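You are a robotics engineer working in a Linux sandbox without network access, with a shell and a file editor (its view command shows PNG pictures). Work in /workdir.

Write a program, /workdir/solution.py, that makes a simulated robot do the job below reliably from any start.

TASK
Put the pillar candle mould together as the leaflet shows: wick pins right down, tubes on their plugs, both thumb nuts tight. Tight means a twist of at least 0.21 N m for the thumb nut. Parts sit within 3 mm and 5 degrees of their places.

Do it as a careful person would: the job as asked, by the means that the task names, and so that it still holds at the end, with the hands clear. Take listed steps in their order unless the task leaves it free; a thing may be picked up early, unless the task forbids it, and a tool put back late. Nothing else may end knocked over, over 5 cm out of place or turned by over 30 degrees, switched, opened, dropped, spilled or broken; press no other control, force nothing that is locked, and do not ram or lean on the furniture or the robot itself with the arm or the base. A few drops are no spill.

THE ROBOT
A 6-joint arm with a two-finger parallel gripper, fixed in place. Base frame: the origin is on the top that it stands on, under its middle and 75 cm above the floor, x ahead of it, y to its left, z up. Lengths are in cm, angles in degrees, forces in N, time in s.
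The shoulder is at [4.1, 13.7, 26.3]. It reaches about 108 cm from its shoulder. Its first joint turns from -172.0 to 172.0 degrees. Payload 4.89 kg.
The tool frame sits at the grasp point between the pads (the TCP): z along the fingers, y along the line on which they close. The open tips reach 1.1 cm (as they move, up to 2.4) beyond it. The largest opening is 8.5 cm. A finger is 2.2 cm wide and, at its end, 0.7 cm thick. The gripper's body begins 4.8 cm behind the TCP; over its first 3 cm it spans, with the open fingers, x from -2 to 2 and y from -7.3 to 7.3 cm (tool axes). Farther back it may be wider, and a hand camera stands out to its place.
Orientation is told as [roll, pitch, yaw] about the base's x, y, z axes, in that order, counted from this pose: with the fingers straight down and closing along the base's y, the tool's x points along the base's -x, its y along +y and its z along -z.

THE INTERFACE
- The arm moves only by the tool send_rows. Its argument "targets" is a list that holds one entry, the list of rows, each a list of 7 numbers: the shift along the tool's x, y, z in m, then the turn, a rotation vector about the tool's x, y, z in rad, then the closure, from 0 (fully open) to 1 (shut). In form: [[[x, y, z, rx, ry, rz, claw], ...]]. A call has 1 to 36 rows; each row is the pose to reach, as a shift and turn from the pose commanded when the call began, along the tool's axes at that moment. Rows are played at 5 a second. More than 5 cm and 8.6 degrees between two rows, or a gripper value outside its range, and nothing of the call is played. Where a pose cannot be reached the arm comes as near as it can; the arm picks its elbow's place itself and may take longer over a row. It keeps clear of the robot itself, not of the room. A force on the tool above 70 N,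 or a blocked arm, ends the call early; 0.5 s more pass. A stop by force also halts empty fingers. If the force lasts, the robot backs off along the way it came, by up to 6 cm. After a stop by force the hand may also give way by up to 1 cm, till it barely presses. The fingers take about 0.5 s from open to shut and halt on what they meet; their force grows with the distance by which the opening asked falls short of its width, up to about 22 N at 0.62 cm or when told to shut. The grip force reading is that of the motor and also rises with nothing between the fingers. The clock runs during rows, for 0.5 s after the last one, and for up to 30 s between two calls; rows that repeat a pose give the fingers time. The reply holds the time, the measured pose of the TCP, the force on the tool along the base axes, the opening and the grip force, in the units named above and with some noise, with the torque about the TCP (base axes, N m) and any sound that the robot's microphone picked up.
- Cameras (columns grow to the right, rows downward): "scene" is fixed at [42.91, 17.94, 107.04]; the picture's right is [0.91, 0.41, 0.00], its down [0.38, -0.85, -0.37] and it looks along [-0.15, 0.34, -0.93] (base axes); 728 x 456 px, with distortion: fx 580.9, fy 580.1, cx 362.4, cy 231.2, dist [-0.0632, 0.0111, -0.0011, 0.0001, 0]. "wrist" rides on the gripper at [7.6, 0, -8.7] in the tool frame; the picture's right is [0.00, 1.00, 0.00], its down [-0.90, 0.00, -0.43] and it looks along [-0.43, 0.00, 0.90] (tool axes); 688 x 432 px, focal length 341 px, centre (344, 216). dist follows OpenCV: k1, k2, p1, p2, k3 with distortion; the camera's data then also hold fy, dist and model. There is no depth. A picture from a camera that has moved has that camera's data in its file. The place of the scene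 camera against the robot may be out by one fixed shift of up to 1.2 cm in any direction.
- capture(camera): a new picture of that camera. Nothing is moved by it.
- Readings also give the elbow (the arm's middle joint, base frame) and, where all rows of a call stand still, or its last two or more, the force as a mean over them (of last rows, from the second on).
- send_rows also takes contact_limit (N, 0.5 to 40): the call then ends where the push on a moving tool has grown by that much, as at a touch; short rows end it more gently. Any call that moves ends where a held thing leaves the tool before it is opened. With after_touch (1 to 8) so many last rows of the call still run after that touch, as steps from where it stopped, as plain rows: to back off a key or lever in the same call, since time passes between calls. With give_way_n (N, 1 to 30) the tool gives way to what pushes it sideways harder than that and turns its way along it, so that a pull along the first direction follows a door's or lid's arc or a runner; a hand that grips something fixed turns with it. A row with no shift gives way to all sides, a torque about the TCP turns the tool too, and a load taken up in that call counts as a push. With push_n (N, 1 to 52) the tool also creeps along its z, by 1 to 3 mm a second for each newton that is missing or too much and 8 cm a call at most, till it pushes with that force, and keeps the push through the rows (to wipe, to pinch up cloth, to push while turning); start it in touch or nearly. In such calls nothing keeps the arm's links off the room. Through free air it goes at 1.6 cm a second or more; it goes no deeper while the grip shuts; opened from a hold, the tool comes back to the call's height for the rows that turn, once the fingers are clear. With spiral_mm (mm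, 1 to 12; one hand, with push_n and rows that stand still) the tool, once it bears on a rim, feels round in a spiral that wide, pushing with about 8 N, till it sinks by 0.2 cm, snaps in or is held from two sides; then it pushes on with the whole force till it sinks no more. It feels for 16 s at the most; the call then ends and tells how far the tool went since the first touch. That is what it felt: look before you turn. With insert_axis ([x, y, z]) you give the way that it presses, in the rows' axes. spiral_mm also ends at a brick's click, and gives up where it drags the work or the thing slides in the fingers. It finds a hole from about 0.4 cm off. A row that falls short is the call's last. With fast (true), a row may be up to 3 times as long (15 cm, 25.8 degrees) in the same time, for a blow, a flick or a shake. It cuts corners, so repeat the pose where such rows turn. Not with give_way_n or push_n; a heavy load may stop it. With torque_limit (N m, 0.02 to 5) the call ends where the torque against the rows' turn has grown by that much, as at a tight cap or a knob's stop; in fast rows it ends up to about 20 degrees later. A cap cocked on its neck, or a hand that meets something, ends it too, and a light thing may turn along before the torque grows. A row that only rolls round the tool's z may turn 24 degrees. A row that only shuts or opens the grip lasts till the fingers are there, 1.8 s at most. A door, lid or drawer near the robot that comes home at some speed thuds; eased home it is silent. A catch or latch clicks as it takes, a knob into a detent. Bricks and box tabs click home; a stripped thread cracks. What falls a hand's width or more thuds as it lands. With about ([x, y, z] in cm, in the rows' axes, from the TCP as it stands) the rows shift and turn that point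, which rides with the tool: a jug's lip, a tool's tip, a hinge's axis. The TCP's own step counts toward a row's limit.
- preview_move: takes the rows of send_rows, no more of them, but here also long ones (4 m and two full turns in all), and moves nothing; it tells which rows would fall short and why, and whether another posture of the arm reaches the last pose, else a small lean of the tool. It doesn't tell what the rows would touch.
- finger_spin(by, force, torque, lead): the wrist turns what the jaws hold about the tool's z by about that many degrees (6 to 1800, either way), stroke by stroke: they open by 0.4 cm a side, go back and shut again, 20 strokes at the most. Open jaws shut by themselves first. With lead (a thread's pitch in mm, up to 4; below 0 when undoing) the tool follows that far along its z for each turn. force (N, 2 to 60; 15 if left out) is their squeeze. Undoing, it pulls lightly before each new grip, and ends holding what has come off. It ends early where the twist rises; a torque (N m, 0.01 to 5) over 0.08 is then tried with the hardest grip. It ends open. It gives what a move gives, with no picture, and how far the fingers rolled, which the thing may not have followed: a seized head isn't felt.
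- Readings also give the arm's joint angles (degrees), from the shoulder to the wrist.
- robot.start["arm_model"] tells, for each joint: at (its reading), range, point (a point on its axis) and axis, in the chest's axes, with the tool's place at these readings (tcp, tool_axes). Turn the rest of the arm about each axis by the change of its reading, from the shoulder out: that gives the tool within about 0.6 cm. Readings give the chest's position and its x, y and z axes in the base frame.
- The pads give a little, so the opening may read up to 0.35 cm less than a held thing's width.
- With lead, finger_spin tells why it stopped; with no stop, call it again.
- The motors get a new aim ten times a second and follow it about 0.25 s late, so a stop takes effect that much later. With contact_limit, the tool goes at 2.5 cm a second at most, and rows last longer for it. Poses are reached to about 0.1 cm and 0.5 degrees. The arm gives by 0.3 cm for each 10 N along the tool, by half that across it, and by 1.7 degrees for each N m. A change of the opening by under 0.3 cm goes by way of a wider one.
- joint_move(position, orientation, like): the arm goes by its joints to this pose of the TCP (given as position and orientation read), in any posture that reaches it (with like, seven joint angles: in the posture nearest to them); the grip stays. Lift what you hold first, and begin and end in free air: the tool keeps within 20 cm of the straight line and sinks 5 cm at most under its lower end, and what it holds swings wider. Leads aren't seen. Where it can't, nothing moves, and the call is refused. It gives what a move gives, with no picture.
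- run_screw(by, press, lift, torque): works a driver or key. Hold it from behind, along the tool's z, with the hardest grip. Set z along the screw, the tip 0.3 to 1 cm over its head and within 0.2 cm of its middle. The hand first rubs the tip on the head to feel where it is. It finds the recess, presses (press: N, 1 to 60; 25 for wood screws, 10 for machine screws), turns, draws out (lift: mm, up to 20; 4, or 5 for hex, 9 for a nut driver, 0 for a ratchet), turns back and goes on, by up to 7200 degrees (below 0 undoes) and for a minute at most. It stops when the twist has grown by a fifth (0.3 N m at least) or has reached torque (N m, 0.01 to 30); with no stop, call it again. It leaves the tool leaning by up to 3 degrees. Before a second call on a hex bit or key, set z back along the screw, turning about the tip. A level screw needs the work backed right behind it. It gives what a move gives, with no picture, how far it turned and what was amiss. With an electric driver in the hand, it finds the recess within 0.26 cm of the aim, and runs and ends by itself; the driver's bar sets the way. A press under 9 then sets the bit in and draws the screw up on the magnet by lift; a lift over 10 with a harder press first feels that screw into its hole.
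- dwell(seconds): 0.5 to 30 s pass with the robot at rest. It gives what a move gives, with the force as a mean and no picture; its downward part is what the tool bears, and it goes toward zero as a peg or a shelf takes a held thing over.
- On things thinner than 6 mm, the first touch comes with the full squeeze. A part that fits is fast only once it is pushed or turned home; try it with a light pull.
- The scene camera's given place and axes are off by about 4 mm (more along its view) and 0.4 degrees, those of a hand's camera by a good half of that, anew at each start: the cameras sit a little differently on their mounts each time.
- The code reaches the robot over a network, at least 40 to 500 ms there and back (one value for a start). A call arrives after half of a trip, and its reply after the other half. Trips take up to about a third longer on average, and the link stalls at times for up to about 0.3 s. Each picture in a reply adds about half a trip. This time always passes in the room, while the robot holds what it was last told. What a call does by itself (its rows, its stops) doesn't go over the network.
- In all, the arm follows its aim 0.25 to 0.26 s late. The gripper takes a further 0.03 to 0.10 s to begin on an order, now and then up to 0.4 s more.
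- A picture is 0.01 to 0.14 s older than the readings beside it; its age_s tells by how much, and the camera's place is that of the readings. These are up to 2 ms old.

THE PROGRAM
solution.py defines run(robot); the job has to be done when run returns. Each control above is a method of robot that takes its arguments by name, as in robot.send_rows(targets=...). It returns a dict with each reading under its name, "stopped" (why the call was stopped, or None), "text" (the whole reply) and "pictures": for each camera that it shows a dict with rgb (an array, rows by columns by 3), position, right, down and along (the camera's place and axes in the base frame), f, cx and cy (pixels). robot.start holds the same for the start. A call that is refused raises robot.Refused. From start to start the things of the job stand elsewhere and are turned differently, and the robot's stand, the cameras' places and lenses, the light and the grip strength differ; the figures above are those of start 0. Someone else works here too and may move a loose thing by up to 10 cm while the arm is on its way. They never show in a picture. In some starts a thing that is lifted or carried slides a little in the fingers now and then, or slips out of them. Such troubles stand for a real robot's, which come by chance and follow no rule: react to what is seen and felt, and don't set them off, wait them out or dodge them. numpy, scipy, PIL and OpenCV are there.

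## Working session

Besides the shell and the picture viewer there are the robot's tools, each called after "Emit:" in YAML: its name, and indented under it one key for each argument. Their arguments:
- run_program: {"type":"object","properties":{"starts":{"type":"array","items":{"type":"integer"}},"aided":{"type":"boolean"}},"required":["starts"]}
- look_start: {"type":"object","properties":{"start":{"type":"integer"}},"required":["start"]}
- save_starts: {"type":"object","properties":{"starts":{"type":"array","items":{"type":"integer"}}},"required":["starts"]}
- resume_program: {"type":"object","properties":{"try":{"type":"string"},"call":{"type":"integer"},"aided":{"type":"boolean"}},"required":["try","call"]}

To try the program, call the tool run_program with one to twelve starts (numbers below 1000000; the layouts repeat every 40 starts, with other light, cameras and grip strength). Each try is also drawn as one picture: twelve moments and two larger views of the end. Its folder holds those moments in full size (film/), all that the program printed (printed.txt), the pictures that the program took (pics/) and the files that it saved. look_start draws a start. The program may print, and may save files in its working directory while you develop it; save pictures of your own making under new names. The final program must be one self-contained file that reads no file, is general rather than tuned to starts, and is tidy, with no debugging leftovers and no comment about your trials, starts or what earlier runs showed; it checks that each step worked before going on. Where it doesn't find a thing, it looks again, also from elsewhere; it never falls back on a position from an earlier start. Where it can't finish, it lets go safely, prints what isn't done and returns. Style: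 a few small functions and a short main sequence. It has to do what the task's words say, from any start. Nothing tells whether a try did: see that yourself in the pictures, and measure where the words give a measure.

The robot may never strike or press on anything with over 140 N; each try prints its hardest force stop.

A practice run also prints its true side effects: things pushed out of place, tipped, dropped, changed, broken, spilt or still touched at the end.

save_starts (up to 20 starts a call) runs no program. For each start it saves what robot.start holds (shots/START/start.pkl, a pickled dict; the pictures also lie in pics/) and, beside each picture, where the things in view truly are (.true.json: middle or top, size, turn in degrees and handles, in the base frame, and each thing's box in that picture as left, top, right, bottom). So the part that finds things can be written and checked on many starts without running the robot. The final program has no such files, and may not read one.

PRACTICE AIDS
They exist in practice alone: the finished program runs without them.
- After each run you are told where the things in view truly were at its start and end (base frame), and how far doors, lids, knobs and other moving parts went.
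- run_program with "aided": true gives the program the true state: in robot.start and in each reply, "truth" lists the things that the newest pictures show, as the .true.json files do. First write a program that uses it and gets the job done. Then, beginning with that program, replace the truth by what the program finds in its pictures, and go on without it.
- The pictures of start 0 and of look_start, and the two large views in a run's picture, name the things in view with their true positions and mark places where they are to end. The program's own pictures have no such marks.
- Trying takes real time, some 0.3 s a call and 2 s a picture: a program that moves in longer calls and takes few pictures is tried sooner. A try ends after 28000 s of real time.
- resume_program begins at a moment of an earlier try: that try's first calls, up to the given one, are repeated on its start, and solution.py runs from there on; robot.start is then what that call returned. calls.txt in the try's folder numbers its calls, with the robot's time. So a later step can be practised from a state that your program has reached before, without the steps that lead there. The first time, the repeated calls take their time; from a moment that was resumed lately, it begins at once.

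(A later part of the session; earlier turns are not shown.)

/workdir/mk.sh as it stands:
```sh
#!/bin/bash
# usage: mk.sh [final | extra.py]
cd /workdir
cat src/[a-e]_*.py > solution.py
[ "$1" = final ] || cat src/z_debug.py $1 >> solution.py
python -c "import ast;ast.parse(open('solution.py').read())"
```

```bash
cd /workdir && cp -r src dev/src_040 && ./mk.sh final && wc solution.py && sed -n 1,420p solution.py
```

```text
 1433  9146 68539 solution.py
"""Put the pillar candle mould together: pad, wick pins, tubes, pouring plate, thumb nuts.

Lengths are in cm and angles in degrees. Poses are 4 x 4 matrices. A part's own frame lies in
the middle of its underside, with z up and x along its length.
"""
from contextlib import suppress
from copy import copy
from heapq import heappop, heappush
from itertools import product

import cv2
import numpy as np
from numpy.linalg import inv, norm
from scipy import ndimage
from scipy.optimize import minimize
from scipy.spatial.transform import Rotation

# The kit: length, width and height of each thing, and the height at which each part sits.
SIZE = {"base": (25.0, 9.0, 2.2), "block": (15.0, 4.0, 2.6), "pad": (23.2, 5.4, 0.6),
        "plate": (24.0, 5.4, 0.5), "pin": (0.4, 0.4, 11.0), "tube": (4.1, 4.1, 7.5),
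        "nut": (3.0, 3.0, 1.7), "stud": (0.8, 0.8, 12.4)}
SEAT = {"pad": 2.2, "pin": 0.6, "tube": 2.8, "plate": 10.3, "nut": 11.55}
FLAT, ROUND = ("pad", "plate"), ("tube", "nut")
PLUGS, STUDS, SLOTS = (-6.2, 0.0, 6.2), (-10.25, 10.25), (-5.0, 0.0, 5.0)
PLUG_TOP, STUD_TOP, RIM_TOP, SLOT_FLOOR, PITCH = 3.5, 12.4, 1.3, 0.6, 0.125

# The job. For each part: how deep the fingers take it, the height at which it begins to enter,
# its play there, how hard it is pushed, and how far short of its seat it may be let go.
STEPS = ([("pad", 0.0)] + [("pin", x) for x in PLUGS] + [("tube", x) for x in PLUGS]
         + [("plate", 0.0)] + [("nut", x) for x in STUDS])
BITE = {"pad": 1.2, "pin": 4.6, "tube": 3.8, "plate": 1.1, "nut": 1.4}
HOLD = {"pad": 0.3, "pin": 8.2, "tube": 5.5, "plate": 0.25, "nut": 1.1}
MOUTH = {"pad": STUD_TOP, "pin": PLUG_TOP, "tube": PLUG_TOP, "plate": STUD_TOP, "nut": STUD_TOP}
PLAY = {"pad": 0.1, "pin": 0.25, "tube": 0.14, "plate": 0.1, "nut": 0.15}
PUSH = {"pad": 2.5, "pin": 4.0, "tube": 6.0, "plate": 2.5, "nut": 4.0}
SHORT = {"pad": 3.2, "pin": 1.4, "tube": 0.25, "plate": 0.25, "nut": 0.3}
PRESS_GAP = {"pad": 1.4, "pin": 0.0, "tube": 3.2, "plate": 4.6, "nut": 1.2}
TIGHT_NM, NUT_BITE, NUT_TRAVEL, NUT_SLACK = 0.3, 0.55, 0.75, 0.08
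JAW_PLAY, TIP_GAP, CRUISE, MOST_SLANT = 1.2, 0.12, 17.0, 56

# The robot: its first axis, its links, its mast and its mounting plate.
SHOULDER = np.array([6.0, 0.0, 26.3])
UPPER_ARM, FOREARM, SIDE_STEP, WRIST, WRIST_RADIUS, HAND = 42.5, 39.2, 13.4, 10.0, 7.0, 24.2
MAST, MAST_PASSED = np.array([-8.5, -17.2]), -100
MOUNT_MIDDLE, MOUNT_HALF, MOUNT_TOP = np.array([1.5, -5.0]), np.array([14.0, 18.0]), 10.0
FULL_GAP = 8.5

# What a stretch of a pin counts for (0..1) where it is hidden or cannot be told from steel behind it.
UNSURE = 0.2


class Trouble(Exception):
    """A step did not work out; it may be tried again."""


class Failure(Exception):
    """The job cannot be finished."""


# ---------------------------------------------------------------- geometry

def pose(shift=(0, 0, 0), turn=(0, 0, 0)):
    T = np.eye(4)
    T[:3, :3] = cv2.Rodrigues(np.radians(np.array(turn, float)))[0]
    T[:3, 3] = shift
    return T


def flat(x, y, z=0.0, yaw=0.0):
    return pose((x, y, z), (0, 0, yaw))


def up(T, height):
    return pose((0, 0, height)) @ T


def carry_points(T, points):
    return np.asarray(points, float) @ T[:3, :3].T + T[:3, 3]


def turn_of(T):
    return Rotation.from_matrix(T[:3, :3]).as_rotvec(degrees=True)


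def heading(vector):
    return np.degrees(np.arctan2(vector[1], vector[0]))


def direction(angle):
    return np.array([np.cos(np.radians(angle)), np.sin(np.radians(angle)), 0.0])


def apart(A, B):
    return norm(A[:3, 3] - B[:3, 3])


def facing(T, way):
    """T, or T turned end for end, whichever has its x point this way."""
    return T @ flat(0, 0, 0, 180 * (T[:3, 0] @ way < 0))


def middle_of(kind, T):
    return carry_points(T, (0, 0, SIZE[kind][2] / 2))


def offset(kind, A, B):
    """How far apart the middles of two such things lie."""
    return norm(middle_of(kind, A) - middle_of(kind, B))


def box_corners(xs, ys, zs):
    return np.array(list(product(xs, ys, zs)), float)


def corners_of(kind):
    length, width, height = SIZE[kind]
    return box_corners((-length / 2, length / 2), (-width / 2, width / 2), (0, max(height, RIM_TOP)))


def tilt(T):
    return np.degrees(np.arccos(np.clip(T[2, 2], -1, 1)))


def overturn(kind):
    """The step that turns a part upside down in its place."""
    return pose((0, 0, SIZE[kind][2]), (180, 0, 0))


def fallen(T):
    return tilt(T) > 40


def best_option(options, rating, feasible):
    """Of these (drawback, option) pairs the feasible one with about the least drawback plus rating."""
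    heap = sorted((drawback, index, False) for index, (drawback, _) in enumerate(options))
    rank = due = 0
    while heap and heap[0][0] < np.inf:
        cost, index, rated = heappop(heap)
        option = options[index][1]
        if not rated:
            heappush(heap, (cost + rating(option), index, True))
        elif (rank := rank + 1) > due:
            if feasible(option):
                return option
            due = int(1.12 * rank)
    raise Trouble("the place is out of reach")


DOWN = pose(turn=(0, 180, 0))
CAMERA = pose((7.56, 0, -8.63), (0, -25.5, 0)) @ pose(turn=(0, 0, 90))


# ---------------------------------------------------------------- the arm

def wrist_of(T):
    """At this tool pose: the first joint's angle, the middle of the wrist, and the way its link runs."""
    centre = T[:3, 3] - HAND * T[:3, 2] - SHOULDER
    first = heading(centre) - np.degrees(np.arcsin(SIDE_STEP / max(norm(centre[:2]), SIDE_STEP)))
    return first, centre, np.cross(T[:3, 2], direction(first + 90))


def wrist_spheres(T):
    """The wrist and the end of the forearm as spheres (x, y, z, radius)."""
    first, centre, link = wrist_of(T)
    joint = flat(*centre - WRIST * link / max(norm(link), 1e-6), first)
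    forearm = carry_points(joint, [(0, 0, 0), (0, -SIDE_STEP / 2, 0), (0, -SIDE_STEP, 0), (-11, -SIDE_STEP, 7)])
    return np.insert(SHOULDER + [centre, *forearm], 3, WRIST_RADIUS, axis=1)


def posture(T):
    """First joint, last joint, and the room (cm) left to the arm's limits at this tool pose."""
    first, centre, link = wrist_of(T)
    ahead, left = direction(first), direction(first + 90)
    bend, link = norm(link), link / max(norm(link), 1e-6)
    last = heading((T[:3, 1] @ np.cross(link, T[:3, 2]), T[:3, 1] @ link))
    out, high = (centre - WRIST * link) @ ahead, (centre - WRIST * link)[2]
    span = max(np.hypot(out, high), 1.0)
    spread = (UPPER_ARM ** 2 + span ** 2 - FOREARM ** 2) / (2 * UPPER_ARM * span)
    elbow = UPPER_ARM * np.sin(np.arctan2(out, high) - np.arccos(np.clip(spread, -1, 1)))
    mast_out, mast_left = np.array([ahead[:2], left[:2]]) @ (MAST - SHOULDER[:2])
    to_mast = np.hypot(mast_out - elbow, mast_left - np.clip(mast_left, 0, SIDE_STEP))
    return first, last, min(out - 13.5, 80.5 - span, to_mast - 11.2, (170 - abs(last)) / 5, 20 * bend - 9)


def split_yaw(T):
    """The tool's yaw, counted the way the wrist has to wind, and its remaining lean."""
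    first, last, _ = posture(T)
    return first - last, turn_of(flat(0, 0, 0, last - first) @ T @ DOWN)


def glide(A, B, step=4.0, swing=7.0):
    """Poses on the straight line from A to B; the wrist does not pass its stop."""
    (yaw_a, lean_a), (yaw_b, lean_b) = split_yaw(A), split_yaw(B)
    angle = abs(yaw_b - yaw_a) + norm(lean_b - lean_a)
    count = int(max(apart(A, B) / step, angle / swing)) + 1
    shares = np.arange(1, count + 1) / count
    if count > 2:
        shares = np.r_[(np.arange(count) + 0.5) / count, 1.0]
    return [flat(*(A + s * (B - A))[:3, 3], yaw_a + s * (yaw_b - yaw_a))
            @ pose(turn=lean_a + s * (lean_b - lean_a)) @ DOWN for s in shares]


def path_through(stations, **pace):
    return [T for A, B in zip(stations, stations[1:]) for T in glide(A, B, **pace)]


def raised(T, height):
    """T lifted to this height, and if need be moved towards the middle of the arm's reach or sideways."""
    if T[2, 3] >= height:
        return T
    T = up(T, height - T[2, 3])
    bearing, to_go = heading(T[:3, 3] - SHOULDER), 60 - norm((T[:3, 3] - SHOULDER)[:2])
    shifts = [length * direction(bearing) for length in np.linspace(0, to_go, int(abs(to_go)) + 1)]
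    shifts += [length * direction(bearing + side) for length in range(2, 20, 2) for side in (-90, 90)]
    return next((pose(shift) @ T for shift in shifts if posture(pose(shift) @ T)[2] >= 0), T)


def claw_for(gap):
    return float(1 - gap / FULL_GAP)


class Arm:
    """Moves the tool to poses in the base frame and keeps the latest readings."""

    def __init__(self, robot):
        self.robot = robot
        self.camera, self.claw, self.held, self.taken_from = CAMERA, 0.0, None, None
        self.read(robot.start)

    def read(self, reply):
        self.reply, self.gap = reply, reply["finger_gap"]
        turn = Rotation.from_euler("xyz", reply["orientation"], degrees=True)
        self.T = pose(reply["position"], turn.as_rotvec(degrees=True)) @ DOWN
        return reply

    def rows(self, poses):
        rows, before = [], np.zeros(3)
        for T in poses:
            step = inv(self.T) @ T
            turn = turn_of(step)
            if norm(turn - before) > 180:
                turn *= 1 - 360 / norm(turn)
            before = turn
            rows.append([*(step[:3, 3] / 100).tolist(), *np.radians(turn).tolist(), self.claw])
        return rows

    def send(self, poses, **options):
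        return self.read(self.robot.send_rows(targets=[self.rows(poses)], **options))

    def can_follow(self, stations):
        for pace in (1, 1.5, 2, 3, 5, 12):
            poses = path_through([self.T, *stations], step=3 * pace, swing=9 * pace)
            if len(poses) <= 36:
                break
        return "would fall short" not in self.robot.preview_move(targets=[self.rows(poses[:36])])

    def follow(self, *stations):
        """Go through free air by way of these poses."""
        poses = path_through([self.T, *stations])
        while poses:
            part, poses = poses[:34], poses[34:]
            reply = self.send(part + part[-1:] * 2)
            if reply["stopped"] or apart(self.T, part[-1]) > 1.5:
                raise Trouble(f"the arm did not get there ({reply['stopped'] or 'out of reach'})")

    def route(self, goal, height, start=None):
        """Stations to the goal, crossing at this height at least."""
        A, B = raised(self.T if start is None else start, height), raised(goal, height)
        middle = glide(A, B, step=apart(A, B) / 1.5 + 0.01, swing=720)[0]
        outward = direction(heading(middle[:3, 3] - SHOULDER))
        options = [[A, pose(outward * bulge) @ middle, B, goal] for bulge in (0, 5, -8, 10, 15, -16, 20)]
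        return max(options, key=lambda o: min(0, *(posture(T)[2] for T in path_through(o[:3]))))

    def travel(self, goal, height):
        self.follow(*self.route(goal, height))

    def swing_from_mast(self):
        """Turn the first joint till the elbow can be drawn in without meeting the mast."""
        turns = np.arange(3, MAST_PASSED - posture(self.T)[0], 3)
        self.follow(*(flat(*SHOULDER, turn) @ pose(-SHOULDER) @ self.T for turn in turns))

    def feel(self, goal, limit=4.0):
        """Go slowly to the goal; False if the tool touched something on the way."""
        poses = glide(self.T, goal, step=max(0.5, apart(self.T, goal) / 30))
        reply = self.send(poses + poses[-1:], contact_limit=limit)
        return not reply["stopped"] and apart(self.T, goal) < 0.8

    def settle(self, goal, points=((0, 0, 0),), within=(0.05, 0.05, 0.15)):
        """Nudge the tool till these points of its frame are this near their places at the goal."""
        for slack in np.linspace(1, 2, 12):
            miss = carry_points(goal, points) - carry_points(self.T, points)
            askew = norm(turn_of(inv(self.T) @ goal))
            if norm(miss / within, axis=1).max() < slack and askew < 0.6:
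                return
            twisted = askew > 0.4 or norm((miss - miss.mean(0)) / within, axis=1).max() > slack / 2
            self.send([goal if twisted else pose(miss.mean(0)) @ self.T] * 2)

    def lower_to(self, goal, force, beyond=1.0):
        """Creep straight down, pressing with this force; returns how far above the goal the tool stops."""
        while True:
            before = (self.T - goal)[2, 3]
            count = int(np.clip((before + 0.1) / (0.03 * force) + 2, 3, 36))
            reply = self.send([self.T] * count, push_n=force, insert_axis=(-self.T[2, :3]).tolist())
            left = (self.T - goal)[2, 3]
            borne = reply["mean force"][2] > (0.7 if left > -0.3 else 0.35) * force
            if borne or before - left < 0.08 or left < -beyond:
                return left

    def set_gap(self, gap):
        self.claw = claw_for(gap)
        self.send([self.T] * 4)

    def shut_on(self, width):
        """Close the fingers gently on a thing of this width, then squeeze."""
        claws = [*np.linspace(self.claw, claw_for(width), 4)[1:].tolist(), 1.0, 1.0]
        self.claw = 1.0
        self.read(self.robot.send_rows(targets=[[[0.0] * 6 + [claw] for claw in claws]]))


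# ---------------------------------------------------------------- pictures

def tip_reach(gap):
    """How far the fingertips reach beyond the TCP at this opening."""
    return np.interp(gap, (0, 3.0, 4.1, 5.4, 6.5, 8.5), (2.41, 2.39, 2.24, 2.03, 1.76, 1.08))


def greenish(rgb):
    red, green, blue = np.moveaxis(np.asarray(rgb, float), -1, 0)
    return (green > red + 3) & (green > 60) & (1.88 * green > red + blue) & (blue > 0.75 * green) \
        & (blue < 1.1 * green)


class View:
    """A picture of the hand camera, balanced so that the bench top always has one colour."""

    BENCH = np.float32([115, 145, 138])

    def __init__(self, picture, tool, gap, camera, balance=None):
        rgb = np.asarray(picture["rgb"], np.float32)
        bench = rgb[::4, ::4][greenish(rgb[::4, ::4])]
        if len(bench) > 500:
            balance = self.BENCH / np.median(bench, axis=0)
        self.balance = balance
        self.rgb = rgb if balance is None else rgb * balance
        self.tool, self.camera = tool, camera
        self.focal, self.centre = picture["f"], np.array([picture["cx"], picture["cy"]]) - 0.5
        self.clear = self.beside_fingers(gap)

    def beside_fingers(self, gap):
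        mask = np.zeros(self.rgb.shape[:2], np.uint8)
        mask[2:-2, 2:-2] = 1
        half, tip = gap / 2, tip_reach(gap)
        for side in (-1, 1):
            end = box_corners((-1.2, 1.25), (half - 0.08, half + 0.85), (tip + 0.1,))
            root = box_corners((-1.2, 1.4), (half - 0.08, half + 1.7), (tip - 3.8,))
            links = box_corners((-1.0, 1.9), (half + 0.1, half + 5.0), (tip - 4.2, tip - 6.5))
            for corners in (np.vstack([end, root]), links):
                self.blank(mask, carry_points(inv(self.camera), corners * (1, side, 1)))
        return mask

    def blank(self, mask, corners):
        cv2.fillConvexPoly(mask, cv2.convexHull(self.pixels(corners).astype(np.int32)), 0)

    def beside(self, things):
        """This view without what these things hide."""
        view, mask = copy(self), self.clear.copy()
        for kind, T in things:
            self.blank(mask, carry_points(self.from_base() @ T, corners_of(kind)))
        view.clear = cv2.erode(mask, np.ones((7, 7)))
        return view

    def pixels(self, seen):
        return seen[..., :2] / np.maximum(seen[..., 2:], 0.1) * self.focal + self.centre

    def from_base(self):
        return inv(self.tool @ self.camera)

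    def shows(self, pixels):
        limit = np.array(self.clear.shape[::-1]) - 1
        index = np.clip(np.round(pixels), 0, limit).astype(int)
        return self.clear[index[..., 1], index[..., 0]] > 0

    def sample(self, points):
        """Colours at a grid of base-frame points, and which of them are in sight."""
        pixels = self.pixels(carry_points(self.from_base(), points)).astype(np.float32)
        return cv2.remap(self.rgb, pixels, None, cv2.INTER_LINEAR), self.shows(pixels)

    def plan(self, height, cell):
        """The picture redrawn from above on a level plane: points, colours, in sight."""
        eye = self.tool @ self.camera
        reach = min(1.25 * (eye[2, 3] - height), 50.0)
        middle = eye[:3, 3] + eye[:3, 2] * (eye[2, 3] - height)
        points = level_grid(middle, reach, cell, height)
        return (points, *self.sample(points))


def level_grid(middle, reach, cell, height):
    x, y = np.meshgrid(*(m + np.arange(-reach, reach, cell) for m in middle[:2]))
    return np.stack([x, y, np.full_like(x, height)], axis=-1)


def hues(rgb):
    """How much lighter, redder and bluer than the bench top a balanced picture is."""
    red, green, blue = np.moveaxis(np.log((rgb + 4) / (View.BENCH + 4)), -1, 0)
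    return green, red - green, blue - green


def coloured(rgb, kind):
    """Where a balanced picture has the colour of this kind of thing."""
    light, red, blue = hues(rgb)
    if kind == "bench":
        return (abs(red) < 0.09) & (abs(blue) < 0.09) & (light > -0.8)
    if kind == "base":
        return (red > 0.13) & (red < 0.42) & (abs(blue) < 0.14) & (light > -0.5)
    if kind == "pad":
        return (red > 0.72) & (blue < 0.1)
    if kind == "plate":
        return (blue > 0.2) & (red < 0.05)
    if kind == "block":
        return (red > 0.3) & (red < 0.72) & (blue < -0.2)
```

```bash
cd /workdir && sed -n 420,930p solution.py
```

```text
        return (red > 0.3) & (red < 0.72) & (blue < -0.2)
    if kind == "boss":
        return (red > 0.25) & (red < 0.75) & (blue < -0.68)
    return (light < -0.65) & (red > 0.08) & (red < 0.45) & (abs(blue) < 0.22)


# ---------------------------------------------------------------- outlines and their fit

def edge(start, end, weights):
    """Samples of a straight edge: point, tangent, and the colour mix that is higher on its left."""
    start, run = np.array(start, float), np.subtract(end, start)
    count = int(2.5 * norm(run)) + 1
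    shares = (np.arange(count)[:, None] + 0.5) / count
    return np.c_[start + shares * run, np.tile([*run / norm(run), *weights], (count, 1))]


def ring(x, radius, z, weights, count=24):
    """Samples of a circle; the colour mix is higher inside it."""
    angle = np.arange(count) * 2 * np.pi / count
    cos, sin, zero = np.cos(angle), np.sin(angle), np.zeros(count)
    return np.c_[x + radius * cos, radius * sin, zero + z, -sin, cos, zero,
                 np.tile(weights, (count, 1))]


def slab(kind, eye, weights, near, far):
    """A block's outline, at one height on the sides that face the eye and another elsewhere."""
    corners = np.array([(-1, -1), (1, -1), (1, 1), (-1, 1), (-1, -1)]) * SIZE[kind][:2] / 2
    sides = []
    for start, end in zip(corners, corners[1:]):
        z = near if ((eye[:2] - start) @ (start + end) > 0) == (eye[2] > 0) else far
        sides.append(edge((*start, z), (*end, z), weights))
    return np.vstack(sides)


def drum(radius, low, high, eye, weights):
    """The silhouette of a cylinder between these heights; the colour mix is higher inside it."""
    lower, upper = (ring(0, radius, z, np.sign(eye[2] - z) * weights, 36) for z in (low, high))
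    side_shows, right = lower[:, :2] @ eye[:2] > radius ** 2, radius * direction(heading(eye) + 90)[:2]
    edges = [lower[side_shows != (eye[2] < low)], upper[side_shows != (eye[2] > high)]]
    if abs(eye[2]) < norm(eye[:2]):
        edges += [edge((*right, low), (*right, high), weights), edge((*-right, high), (*-right, low), weights)]
    return np.vstack(edges)


def relief(kind, eye):
    """The edges that tell the upper side of pad or plate from the lower: plugs, or the rim's inside."""
    if kind == "pad":
        return np.vstack([ring(x, 1.52, 1.3, (1.5, 0, 0)) for x in PLUGS])
    return np.vstack([edge((-8 * side, 2.45 * side, 1.3), (8 * side, 2.45 * side, 1.3), (0, 0.5, 1))
                      for side in (-1, 1)])


def outline(kind, eye):
    """The edges that a thing shows to an eye at this place in its own frame."""
    above = eye[2] > 0
    face, mirror = (SIZE[kind][2], 1) if above else (0.0, -1)
    if kind == "base":
        edges = [slab(kind, eye, (1.5, -0.75, 0), 2.16, 2.16)]
    elif kind == "block":
        edges = [slab(kind, eye, (1, 0, -1), 0.0, face)]
        edges += [ring(x, 0.3, face, (-1, 0, 0.3), 12) for x in SLOTS]
    elif kind == "pad":
        edges = [slab(kind, eye, (0.7, -1, 0), 0.0, 0.6)]
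        edges += [ring(x, 0.48, face, (-1, 0.5, 0)) for x in STUDS]
        edges += [ring(x, 0.5 if above else 0.25, 1.3 * above, (-1.5, 0, 0), 12) for x in PLUGS]
    elif kind == "plate":
        edges = [border := slab(kind, eye, (0, -2, 1.9), 0.0, 0.5)]
        border[(abs(border[:, 0]) < 8.55) & (border[:, 2] > 0), 2] = RIM_TOP
        edges += [ring(x, 0.48, face, (0.5, 0, -1)) for x in STUDS]
        edges += [ring(x, 1.34, face, (0.3, 0.4, -1)) for x in PLUGS]
    elif kind == "tube":
        edges = [ring(0, 2.05, face, (1.6, -0.8, 0), 36), ring(0, 1.8, face, (-1.4, 0.4, 0))]
    else:
        edges = [drum(1.46, 0.55, 1.7, eye, mirror * np.array((0, -0.5, 0)))]
        if abs(eye[2]) > 0.5 * norm(eye):
            edges.append(ring(0, 0.43, face, (-0.5,) * 3))
            edges += [] if above else [ring(0, 0.85, 0.0, (0.5, 0.5, 0))]
    return np.vstack(edges) * ([1] * 6 + [mirror] * 3)


def find_edges(view, to_camera, samples, reach):
    """For each sample its pixel, its normal, the offset of the edge along that, and if found."""
    pixels = view.pixels(carry_points(to_camera, samples[:, :3]))
    along = view.pixels(carry_points(to_camera, samples[:, :3] + 0.01 * samples[:, 3:6])) - pixels
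    along /= norm(along, axis=1, keepdims=True) + 1e-9
    normal = along[:, ::-1] * (-1, 1)
    steps = np.arange(-reach - 1, reach + 1.01, 0.25)
    lines = pixels[:, None] + normal[:, None] * steps[:, None]
    colours = sum(cv2.remap(view.rgb, (lines + k * along[:, None]).astype(np.float32), None,
                            cv2.INTER_CUBIC, borderMode=cv2.BORDER_REPLICATE) for k in (-1, 0, 1))
    level = np.einsum("nsc,nc->ns", colours / 3, samples[:, 6:])
    fall = (level[:, :-6] - level[:, 6:]) * view.shows(lines[:, 3:-3])
    best, row = np.argmax(fall[:, 1:-1], axis=1) + 1, np.arange(len(fall))
    before, peak, after = fall[row, best - 1], fall[row, best], fall[row, best + 1]
    found = (peak >= np.maximum(before, after)) & (peak > 7) & view.shows(pixels)
    nudge = 0.125 * (before - after) / np.minimum(before - 2 * peak + after, -1e-6)
    return pixels, normal, steps[best + 3] + nudge * found, found


def fit_edges(kind, views, to_camera, spread, reaches):
    """Unknowns, of about this spread, that lay the outline on the pictures; and how well (0..1)."""
    spread = np.array(spread, float)
    values, nudges = np.zeros(len(spread)), np.eye(len(spread)) * 1e-3
    for reach in reaches:
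        slopes, offsets, in_sight, total = [], [], 0, 0
        for view in views:
            M = to_camera(values, view)
            samples = outline(kind, inv(M)[:3, 3])
            pixels, normal, offset, found = find_edges(view, M, samples, reach)
            moved = [view.pixels(carry_points(to_camera(values + n, view), samples[:, :3]))
                     for n in nudges]
            slopes.append((((moved - pixels) * normal).sum(2).T * 1e3)[found])
            offsets.append(offset[found])
            in_sight, total = in_sight + view.shows(pixels).sum(), total + len(pixels)
        slopes, offsets, change = np.vstack(slopes), np.concatenate(offsets), 0 * values
        for scale in np.geomspace(1.5 * reach, max(0.6, reach / 3), 5):
            weighted = slopes.T * 4 / (1 + ((offsets - slopes @ change) / scale) ** 2) ** 2
            change = np.linalg.solve(weighted @ slopes + np.diag(spread ** -2),
                                     weighted @ offsets - values / spread ** 2)
        values = values + change
    return values, (abs(offsets - slopes @ change) < 1).sum() / max(in_sight, 0.4 * total)


def best_fit(fits):
    return max(fits, key=lambda fit: fit[-1])


def fit_pose(kind, view, guess, spread, reaches, axes=None):
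    """The pose near the guess that suits the picture best, and how well (0..1).

    The spread counts along and about the given axes, or else the thing's own."""
    axes = guess if axes is None else axes
    inner, to_camera = inv(axes) @ guess, view.from_base()

    def placed(values):
        return axes @ pose(values[:3], values[3:]) @ inner
    values, match = fit_edges(kind, [view], lambda v, _: to_camera @ placed(v), np.maximum(spread, 1e-4), reaches)
    return placed(values), match


def calibrate(views, base):
    """The camera's true place on the hand and the base's pose, from several views of the base."""
    def unpack(values):
        return CAMERA @ pose(values[:3], values[3:6]), base @ flat(*values[6:])

    def to_camera(values, view):
        camera, placed = unpack(values)
        return inv(view.tool @ camera) @ placed
    spread = (0.3, 0.3, 0.3, 0.4, 0.4, 0.2, 1, 1, 0.005, 2)
    values, match = fit_edges("base", views, to_camera, spread, (10, 6, 3, 2, 1.5))
    return (*unpack(values), match)


# ---------------------------------------------------------------- finding things

def oblong_guesses(view, kind):
    length, width, height = SIZE[kind]
    points, rgb, in_sight = view.plan(max(height, 1.4), 0.25)
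    mask = ndimage.binary_closing(coloured(rgb, kind) & in_sight, iterations=2)
    labels, _ = ndimage.label(ndimage.binary_opening(ndimage.binary_fill_holes(mask), iterations=5))
    for label in np.flatnonzero(np.bincount(labels.ravel())[1:] / 16 > 0.5 * length * width) + 1:
        middle, sides, yaw = cv2.minAreaRect(points[labels == label][:, :2].astype(np.float32))
        hidden = length - max(sides)
        if -3.5 < hidden < 0.4 * length and -1.8 < min(sides) - width < 3.0:
            for shift in (0, -hidden / 2, hidden / 2) if hidden > 0.5 else (0,):
                yield flat(*middle, 0.0, yaw + 90 * (sides[1] > sides[0])) @ flat(shift, 0)


def round_guesses(view, kind):
    cell = 0.15
    points, rgb, in_sight = view.plan(SIZE[kind][2], cell)
    radius, brass = cell * np.hypot(*np.mgrid[-20:21, -20:21]), coloured(rgb, "boss")
    if kind == "tube":
        level = np.clip((2 * rgb[..., 0] - rgb[..., 1] - 85) / 50, 0, 1)
        inside, around = abs(radius - 1.92) < 0.13, abs(abs(radius - 1.92) - 0.4) < 0.12
    else:
        level = coloured(rgb, kind) | brass
        inside, around = radius < 1.4, abs(radius - 2.5) < 0.4
    score = cv2.filter2D((level * in_sight).astype(np.float32), -1,
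                         inside / inside.sum() - around / around.sum())
    peaks = (score == ndimage.maximum_filter(score, 19)) & (score > (0.25 if kind == "tube" else 0.42))
    for spot in points[peaks][np.argsort(-score[peaks])][:8]:
        if kind == "tube":
            yield flat(*spot[:2])
        elif in_sight[near := norm(points - spot, axis=-1) < 2].all():
            yield from nut_guesses(spot, points[brass & near])


def nut_guesses(spot, brass):
    """The ways a nut may rest here: leaning, upright, or, where its brass boss shows, fallen over."""
    rests = [(1.2, 47, yaw) for yaw in range(0, 360, 45)]
    if len(brass) < 12:
        rests += [(0.85, 0, 0)]
    else:
        rests += [(0.85, 180, 0)]
        rests += [(1.43, 90, heading(spot - brass.mean(0)) + yaw) for yaw in range(-40, 41, 20)]
    return [flat(*spot[:2], z, yaw) @ pose(turn=(0, lean, 0)) @ flat(0, 0, -0.85) for z, lean, yaw in rests]


def hidden_by(view, things, points):
    """Which points of a plan lie behind these things."""
    eye, mask = (view.tool @ view.camera)[:3, 3], np.zeros(points.shape[:2], np.uint8)
    for kind, T in things:
        rays = carry_points(T, corners_of(kind)) - eye
        shadow = eye + rays * (points[0, 0] - eye)[2] / np.minimum(rays[:, 2:], -1) - points[0, 0]
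        cells = shadow[:, :2] / (points[1, 1] - points[0, 0])[:2]
        cv2.fillConvexPoly(mask, cv2.convexHull(cells.round().astype(np.int32)), 1)
    return mask > 0


def steeliness(rgb):
    """About 1 for bare steel, and about 0 for the bench, wood, the pad and the plate."""
    _, red, blue = hues(rgb)
    return np.maximum(np.min([red + 1.25 * blue, 1.5 * red, (0.95 - red) / 3.5], axis=0) / 0.17, -0.2)


def steel_lines(rgb, hidden):
    """Maps (0..1) of where a plan may show a thin steel line, and of what no pin would lie beside."""
    ground = ndimage.grey_opening(cv2.blur(steeliness(rgb), (3, 3)), (7, 7))
    hidden = hidden | (ground > 0.7)
    lines = np.clip(steeliness(rgb) - ground, 0, 1) * ~hidden
    return np.dstack([lines + UNSURE * hidden, lines])


def steel_patches(rgb, hidden):
    """Maps (0..1) of the small steel-grey patches in a plan, and of what no tube would lie beside."""
    light, red, blue = hues(cv2.blur(rgb, (3, 3)))
    other = hidden | (red > 0.33) | (blue < -0.075) | (light < -1.0)
    labels, _ = ndimage.label(ndimage.binary_opening((red > 0.08) > other, iterations=3))
    other |= (labels > 0) & (np.bincount(labels.ravel())[labels] > 4000)
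    other = ndimage.binary_dilation(other, iterations=2)
    patches = np.clip(hues(rgb)[1] / 0.14, 0, 1) * ~other
    return np.dstack([patches, patches + 0.2 * other])


def lying(view, kind, standing, cell=0.13):
    """Poses of the tubes or pins that lie on their side among these standing things, best first."""
    _, width, length = SIZE[kind]
    points, rgb, in_sight = view.plan(0.7 * width, cell)

    def behind(*kinds):
        return hidden_by(view, [thing for thing in standing if thing[0] in kinds], points)
    hidden = behind("stud", "pin") | behind("base") & ~behind("pad") if kind == "pin" else behind(*SIZE)
    maps = (steel_lines if kind == "pin" else steel_patches)(rgb, hidden | ~in_sight).astype(np.float32)
    size, aside, fits = maps.shape[1::-1], round((width / 2 + 0.35) / cell), []
    centre, middle = (np.array(size) - 1) / 2, points.mean((0, 1))
    for yaw in range(0, 180, 2):
        turned = cv2.warpAffine(maps, cv2.getRotationMatrix2D(centre, yaw, 1), size)
        bar = cv2.blur(turned[..., 0], (round(length / cell), round(width / cell)))
        strip = cv2.blur(turned[..., 1], (round(length / cell), 3))
        _, match, _, spot = cv2.minMaxLoc(bar - np.maximum(*(np.roll(strip, n, 0) for n in (aside, -aside))))
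        x, y = (spot - centre) * cell
        if match > (0.43 if kind == "pin" else 0.55):
            fits.append((flat(*middle[:2], width / 2, yaw) @ pose((x + length / 2, y, 0), (0, -90, 0)), match))
    return distinct(kind, fits)


def pin_contrast(view, pin):
    """How clearly a steel line shows along a pin (0..1)."""
    across = np.cross(pin[:3, 2], (view.tool @ view.camera - pin)[:3, 3])
    line = carry_points(pin, box_corners([0], [0], np.linspace(0, SIZE["pin"][2], 56)))
    rgb, in_sight = view.sample(line[:, None] + np.outer((-0.5, 0.5, -0.15, 0, 0.15), across / norm(across)))
    level = steeliness(rgb)
    line, ground = level[:, 2:].mean(1), level[:, :2].max(1)
    return (np.maximum(np.tanh(line - ground), UNSURE * (line > 0.7)) * in_sight.all(1)).mean()


def triangulate_pin(views, seen):
    """The pose of a fallen pin that the first view shows as if it lay on the bench, and how well it fits."""
    eye = (views[0].tool @ views[0].camera)[:3, 3]
    rays = carry_points(seen, [(0, 0, 0), (0, 0, SIZE["pin"][2])]) - eye

    def placed(values):
        """The pin with its ends raised and moved sideways, and slid along itself, by these amounts."""
        foot, head = eye + rays * (1 + values[:2, None] / rays[:, 2:]) + np.outer(values[2:4], seen[:3, 1])
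        lean = heading((head[2] - foot[2], norm((head - foot)[:2])))
        return (flat(*(foot + head) / 2, heading(head - foot)) @ pose(turn=(0, lean, 0))
                @ flat(0, 0, values[4] - SIZE["pin"][2] / 2))

    def misfit(values):
        return -sum(pin_contrast(view, placed(values)) for view in views)
    values = min(np.array(list(product(*[np.arange(0, 7.1, 0.5)] * 2, [0], [0], [0]))), key=misfit)
    for step in (0.5, 0.2):
        simplex = np.vstack([values, values + step * np.diag((1, 1, 0.3, 0.3, 1))])
        values = minimize(misfit, values, method="Nelder-Mead", options={"initial_simplex": simplex, "maxfev": 200}).x
    pin = placed(values)
    return seen if values[:2].max() < 0.6 else pin, min(pin_contrast(view, pin) for view in views)


def distinct(kind, fits):
    """The poses of these fits, best first, without those that show one thing twice."""
    found = []
    for T, _ in sorted(fits, key=lambda fit: -fit[1]):
        if all(offset(kind, T, other) > max(0.6 * SIZE[kind][0], 0.45 * SIZE[kind][2]) for other in found):
            found.append(T)
    return found


def on_bench(view, kind, T):
    """Whether bare bench shows round the thing, as it does not round a drawing or a patch of floor."""
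    around = ring(0, 1.0, 0.0, (0, 0, 0), 36)[None, :, :3] * (np.array(SIZE[kind]) / 2 + (5 if kind in FLAT else 2.5))
    rgb, in_sight = view.sample(carry_points(T @ flat(0, 0, SIZE[kind][2] / 2), around) * (1, 1, 0))
    return (coloured(rgb, "bench") & in_sight).sum() > (20 if kind == "base" else 0.3 * max(in_sight.sum(), 12))


def fit_resting(view, kind, guess, rough):
    """Fit a thing that rests on the bench; pad and plate may lie tilted on their rest."""
    if kind in FLAT:
        axes, spread, reaches = guess, (1, 1, 1, 10, 4, 4), (14, 9, 6, 4, 2.5, 2)
    else:
        axes, reaches = flat(*middle_of(kind, guess)), (12, 7, 4, 2.5, 2)
        spread = (1, 1, 0, 0, 0, 15 * norm(guess[:2, 2]) if kind in ROUND else 4)
    if not rough or kind == "tube":
        spread, reaches = np.divide(spread, 3), (3.5, 2.5, 2)
    return fit_pose(kind, view, guess, spread, reaches, axes)


def shows_relief(view, kind, T):
    to_camera = view.from_base() @ T
    pixels, _, _, found = find_edges(view, to_camera, relief(kind, inv(to_camera)[:3, 3]), 2)
    return found.sum() / max(view.shows(pixels).sum(), 20)


def detect(view, kind, known=()):
    """Poses of the things of this kind that rest on the bench in this view, best first."""
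    guesses = list((round_guesses if kind in ROUND else oblong_guesses)(view, kind))
    if kind in FLAT:
        guesses = [T @ pose((0, 0, 0.8 + abs(roll) / 30), (roll, 0, 0))
                   for T in guesses for roll in range(-30, 31, 15)]
        guesses += [T @ overturn(kind) for T in guesses]
    fits = [fit_resting(view, kind, T, False) for T in known if kind in FLAT or not fallen(T)]
    fits += [fit_resting(view, kind, T, True) for T in guesses]
    fits = [(T, match) for T, match in fits
            if match > (0.5 if kind in FLAT else 0.6) and -1 < T[2, 3] < 5 and on_bench(view, kind, T)]
    if kind in FLAT:
        fits = [(T, match + (0.5 if fallen(T) else shows_relief(view, kind, T)) / 2) for T, match in fits]
    return distinct(kind, fits)


def pin_stands(view, pin, unseen):
    """Whether a pin stands in this slot of the block: it shows as a darker line across the wood."""
    hole = carry_points(pin, (0, 0, SIZE["block"][2] - SLOT_FLOOR))
    away = hole - (view.tool @ view.camera)[:3, 3]
    patch = box_corners(np.linspace(0.5, 1.7, 10), np.linspace(-0.7, 0.7, 15), [0]).reshape(10, 15, 3)
    rgb, in_sight = view.sample(carry_points(flat(*hole, heading(away)), patch))
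    if not in_sight.all() or not 0.15 < norm(away[:2]) / -away[2] < 1.3:
        return unseen
    red, _, blue = rgb.mean(0).T
    return red[5:10].min() < 0.95 * min(red[:4].max(), red[-4:].max()) and blue[5:10].max() < 1.4 * np.median(blue)


def pin_slide(view, held):
    """How far a held pin has slid down: between the pads it shows as a dark band with a sharp end."""
    along = np.arange(carry_points(inv(held), (0, 0, 2.1))[2], SIZE["pin"][2] + 1, 0.05)
    line = np.stack(np.broadcast_arrays(0.0, [[-0.05, 0, 0.05]], along[:, None]), axis=-1)
    level = view.sample(carry_points(view.tool @ held, line))[0].mean((1, 2))
    ends = level[5:] > np.clip(level[:-5] + 25, 60, 100)
    return SIZE["pin"][2] - along[np.argmax(ends) + 4] if ends.any() else 0.0


def pose_in_hand(view, kind, held):
    """The pose of a held part in the tool frame; it may have slid down since it was last seen."""
    if tilt(DOWN @ held) > (45 if kind in FLAT else 30):
        return held
    if kind == "pin":
        slide = pin_slide(view, held)
        return held @ flat(0, 0, -slide * (abs(slide) > 0.8))
    spread = (0.05, 0.02, 0.2, 0, 0.1, 0) if kind in ROUND else (0.4, 0.08, 0.3, 1, 3, 1)
    reaches = (4, 2.5, 2) if kind in ROUND else (10, 6, 4, 2.5, 2)
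    T, match = best_fit(fit_pose(kind, view, up(view.tool @ held, -slide), spread, reaches)
                        for slide in np.arange(0, BITE[kind], 0.25))
    return inv(view.tool) @ T if match > 0.35 else held


def bench_bearing(picture):
    """The direction from the robot in which the fixed camera sees the green bench top."""
    points = level_grid(SHOULDER, 90, 2.0, 0.0).reshape(-1, 3)
    seen = (points - picture["position"]) @ np.c_[picture["right"], picture["down"], picture["along"]]
    pixels = seen[:, :2] / np.maximum(seen[:, 2:], 1) * picture["f"] + (picture["cx"], picture["cy"])
    rgb = cv2.blur(np.asarray(picture["rgb"]), (5, 5))
    inside = ((pixels >= 0) & (pixels < rgb.shape[1::-1])).all(1) & (seen[:, 2] > 1)
    inside &= norm((points - SHOULDER)[:, :2], axis=1) < 90
    columns, rows = pixels[inside].astype(int).T
    green = points[inside][greenish(rgb[rows, columns])]
    return heading(green.mean(0) - SHOULDER) if len(green) > 20 else None


# ---------------------------------------------------------------- what is where

def hand_spheres(T, gap):
    """The hand as spheres (x, y, z, radius) at this tool pose and opening."""
    half, tip = gap / 2, tip_reach(gap)
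    finger = np.array([(x, half + 0.33, tip - 0.35, 0.37) for x in (-0.75, 0, 0.75)]
                      + [(x, half + 0.6, tip - 1.7, 0.7) for x in (-0.6, 0.6)]
                      + [(0, half + 1.2, tip - 4.5, 1.8), (0, 4.3 + gap / 10, -6.5, 2.1)])
    body = [(0, 0, -9, 4.2), (0, 0, -14, 4.2), (8.2, 0, -10, 2.4), (-4.5, 0, -12, 2.2), (-3.2, 0, -9, 1.8)]
    hand = np.vstack([finger, finger * (1, -1, 1, 1), body])
    return np.c_[carry_points(T, hand[:, :3]), hand[:, 3]]


def arm_spheres(T, gap):
    return np.vstack([hand_spheres(T, gap), wrist_spheres(T)])


def columns_of(kind, T):
    """A thing as upright columns (x, y, top, radius)."""
    length, width, height = SIZE[kind]
    half = (length - width) / 2 + (length > width) * 0.15 * width
    levels = np.linspace(max(height, RIM_TOP), 0, int(height) + 2 if fallen(T) else 1)
    points = carry_points(T, box_corners(np.linspace(-half, half, int(half) + 1), [0], levels))
    return np.insert(points + (0, 0, width / 2 * np.sin(np.radians(tilt(T)))), 3, width / 2, axis=1)


def beside_mount(points):
    """How far points lie outside the robot's mounting plate, seen from above."""
    return (abs(points[..., :2] - MOUNT_MIDDLE) - MOUNT_HALF).max(-1)


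class Bench:
    """The places of the mould, of the loose parts and of whatever else stands about."""

    SEARCH_SPOTS = ((-34, 5), (32, 0), (0, 5), (22, -20), (25, 20), (-10, -16), (-25, 16), (48, -8), (0, 0))

    def __init__(self, arm):
        self.arm, self.view, self.base = arm, None, None
        self.loose = {kind: [] for kind in ("pad", "plate", "block", "tube", "nut", "pin")}
        self.fitted, self.misses, self.mislaid = [], [], set()
        self.searches = {kind: product((34, 42, 27), self.SEARCH_SPOTS) for kind in self.loose}
        self.cells = level_grid(SHOULDER, 120, 1.0, 0.0)
        self.green, self.wooden = np.zeros((2, *self.cells.shape[:2]), bool)

    def look(self):
        arm = self.arm
        picture = arm.robot.capture(camera="wrist")["pictures"]["wrist"]
        self.view = View(picture, arm.T, arm.gap, arm.camera, self.view and self.view.balance)
        return self.view

    def note(self, view):
        """Take in what a view shows; returns the loose things found in it."""
        rgb, in_sight = view.sample(self.cells)
        self.green |= in_sight & coloured(rgb, "bench")
        self.wooden |= in_sight & coloured(rgb, "block")
        found = {}
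        for kind, known in self.loose.items():
            poses = self.pins_in(view, found["block"]) if kind == "pin" else detect(view, kind, known)
            found[kind] = self.update(kind, poses)
        standing = [(kind, T) for kind, T in self.things() if not fallen(T)]
        for kind in self.mislaid & {"pin", "tube"}:
            found[kind] += self.update(kind, lying(view, kind, standing))
        return found

    def update(self, kind, poses):
        """Enter the poses at which loose things were seen in place of what was known of them."""
        poses = [T for T in poses if apart(T, self.base) < 65 and self.doubts(kind, T) < 3
                 and (fallen(T) or not self.fitted or not self.on_mould(middle_of(kind, T)))]
        older = [T for T in self.loose[kind] if all(offset(kind, T, new) > 3 for new in poses)]
        self.loose[kind] = (poses + older)[:1 if kind in (*FLAT, "block") else None]
        return poses

    def pins_in(self, view, blocks):
        known, slots = self.loose["pin"], [T @ flat(x, 0, SLOT_FLOOR) for T in blocks[:1] for x in SLOTS]
        self.loose["pin"] = [T for T in known if fallen(T) or not slots]
        return [T for T in slots if pin_stands(view, T, any(apart(T, pin) < 2 for pin in known))]

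    def forget(self, kind, part, missed=False):
        """Note that a part has left its place or, if it was missed, that it only seemed to be there."""
        self.loose[kind] = [T for T in self.loose[kind] if T is not part]
        if missed:
            self.misses.append(middle_of(kind, part))

    def doubts(self, kind, part):
        return sum(norm(middle_of(kind, part) - miss) < 1.5 for miss in self.misses)

    def on_mould(self, point):
        return (abs(carry_points(inv(self.base), point)[:2]) < np.divide(SIZE["base"][:2], 2)).all()

    def seat(self, kind, x):
        return self.base @ flat(x, 0, SEAT[kind])

    def things(self):
        return ([(kind, T) for kind, poses in self.loose.items() for T in poses] + [("base", self.base)]
                + [("stud", self.base @ flat(x, 0)) for x in STUDS]
                + [(kind, self.seat(kind, x)) for kind, x in self.fitted])

    def covered(self, margin):
        """The cells of the bench that lie under known things or this near them."""
        columns = np.vstack([columns_of(*thing) for thing in self.things()])
        return np.any([norm(self.cells[..., :2] - c[:2], axis=-1) < c[3] + margin for c in columns], 0)

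    def read_map(self, values, points):
        return ndimage.map_coordinates(values, (points - self.cells[0, 0]).T[1::-1], order=1)

    def clearance(self, skip=None):
        """A function of spheres and a slope: how far they keep from everything but one part.

        Large unknown things behind the mould are taken to lean back by that slope, as the leaflet does."""
        known = self.green | self.wooden | self.covered(2.5) | (norm((self.cells - SHOULDER)[..., :2], axis=-1) < 30)
        labels, _ = ndimage.label(ndimage.binary_opening(~known, np.ones((3, 3))))
        large = ndimage.binary_closing((labels > 0) & (np.bincount(labels.ravel())[labels] > 150), iterations=2)
        small = self.cells[(labels > 0) & ~large] + (0, 0, 8)
        large &= carry_points(inv(self.base), self.cells)[..., 1] * carry_points(inv(self.base), SHOULDER)[1] < 0
        room = ndimage.distance_transform_edt(~large) - ndimage.distance_transform_edt(large)
        points, rgb, in_sight = self.view.plan(1.2, 0.4)
        slats = points[in_sight & ndimage.binary_opening(coloured(rgb, "block"))]
        mount = self.cells[abs(beside_mount(self.cells) + 2.2) < 0.5] + (0, 0, MOUNT_TOP)
        columns = np.vstack([columns_of(kind, T) for kind, T in self.things() if T is not skip]
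                            + [np.insert(slats, 3, 0.2, axis=1), np.insert([*mount, *small], 3, 0.5, axis=1)])

        def distance(spheres, slope):
            centres = spheres[:, :3]
            beside = norm(centres[:, None, :2] - columns[:, :2], axis=2) - columns[:, 3]
```

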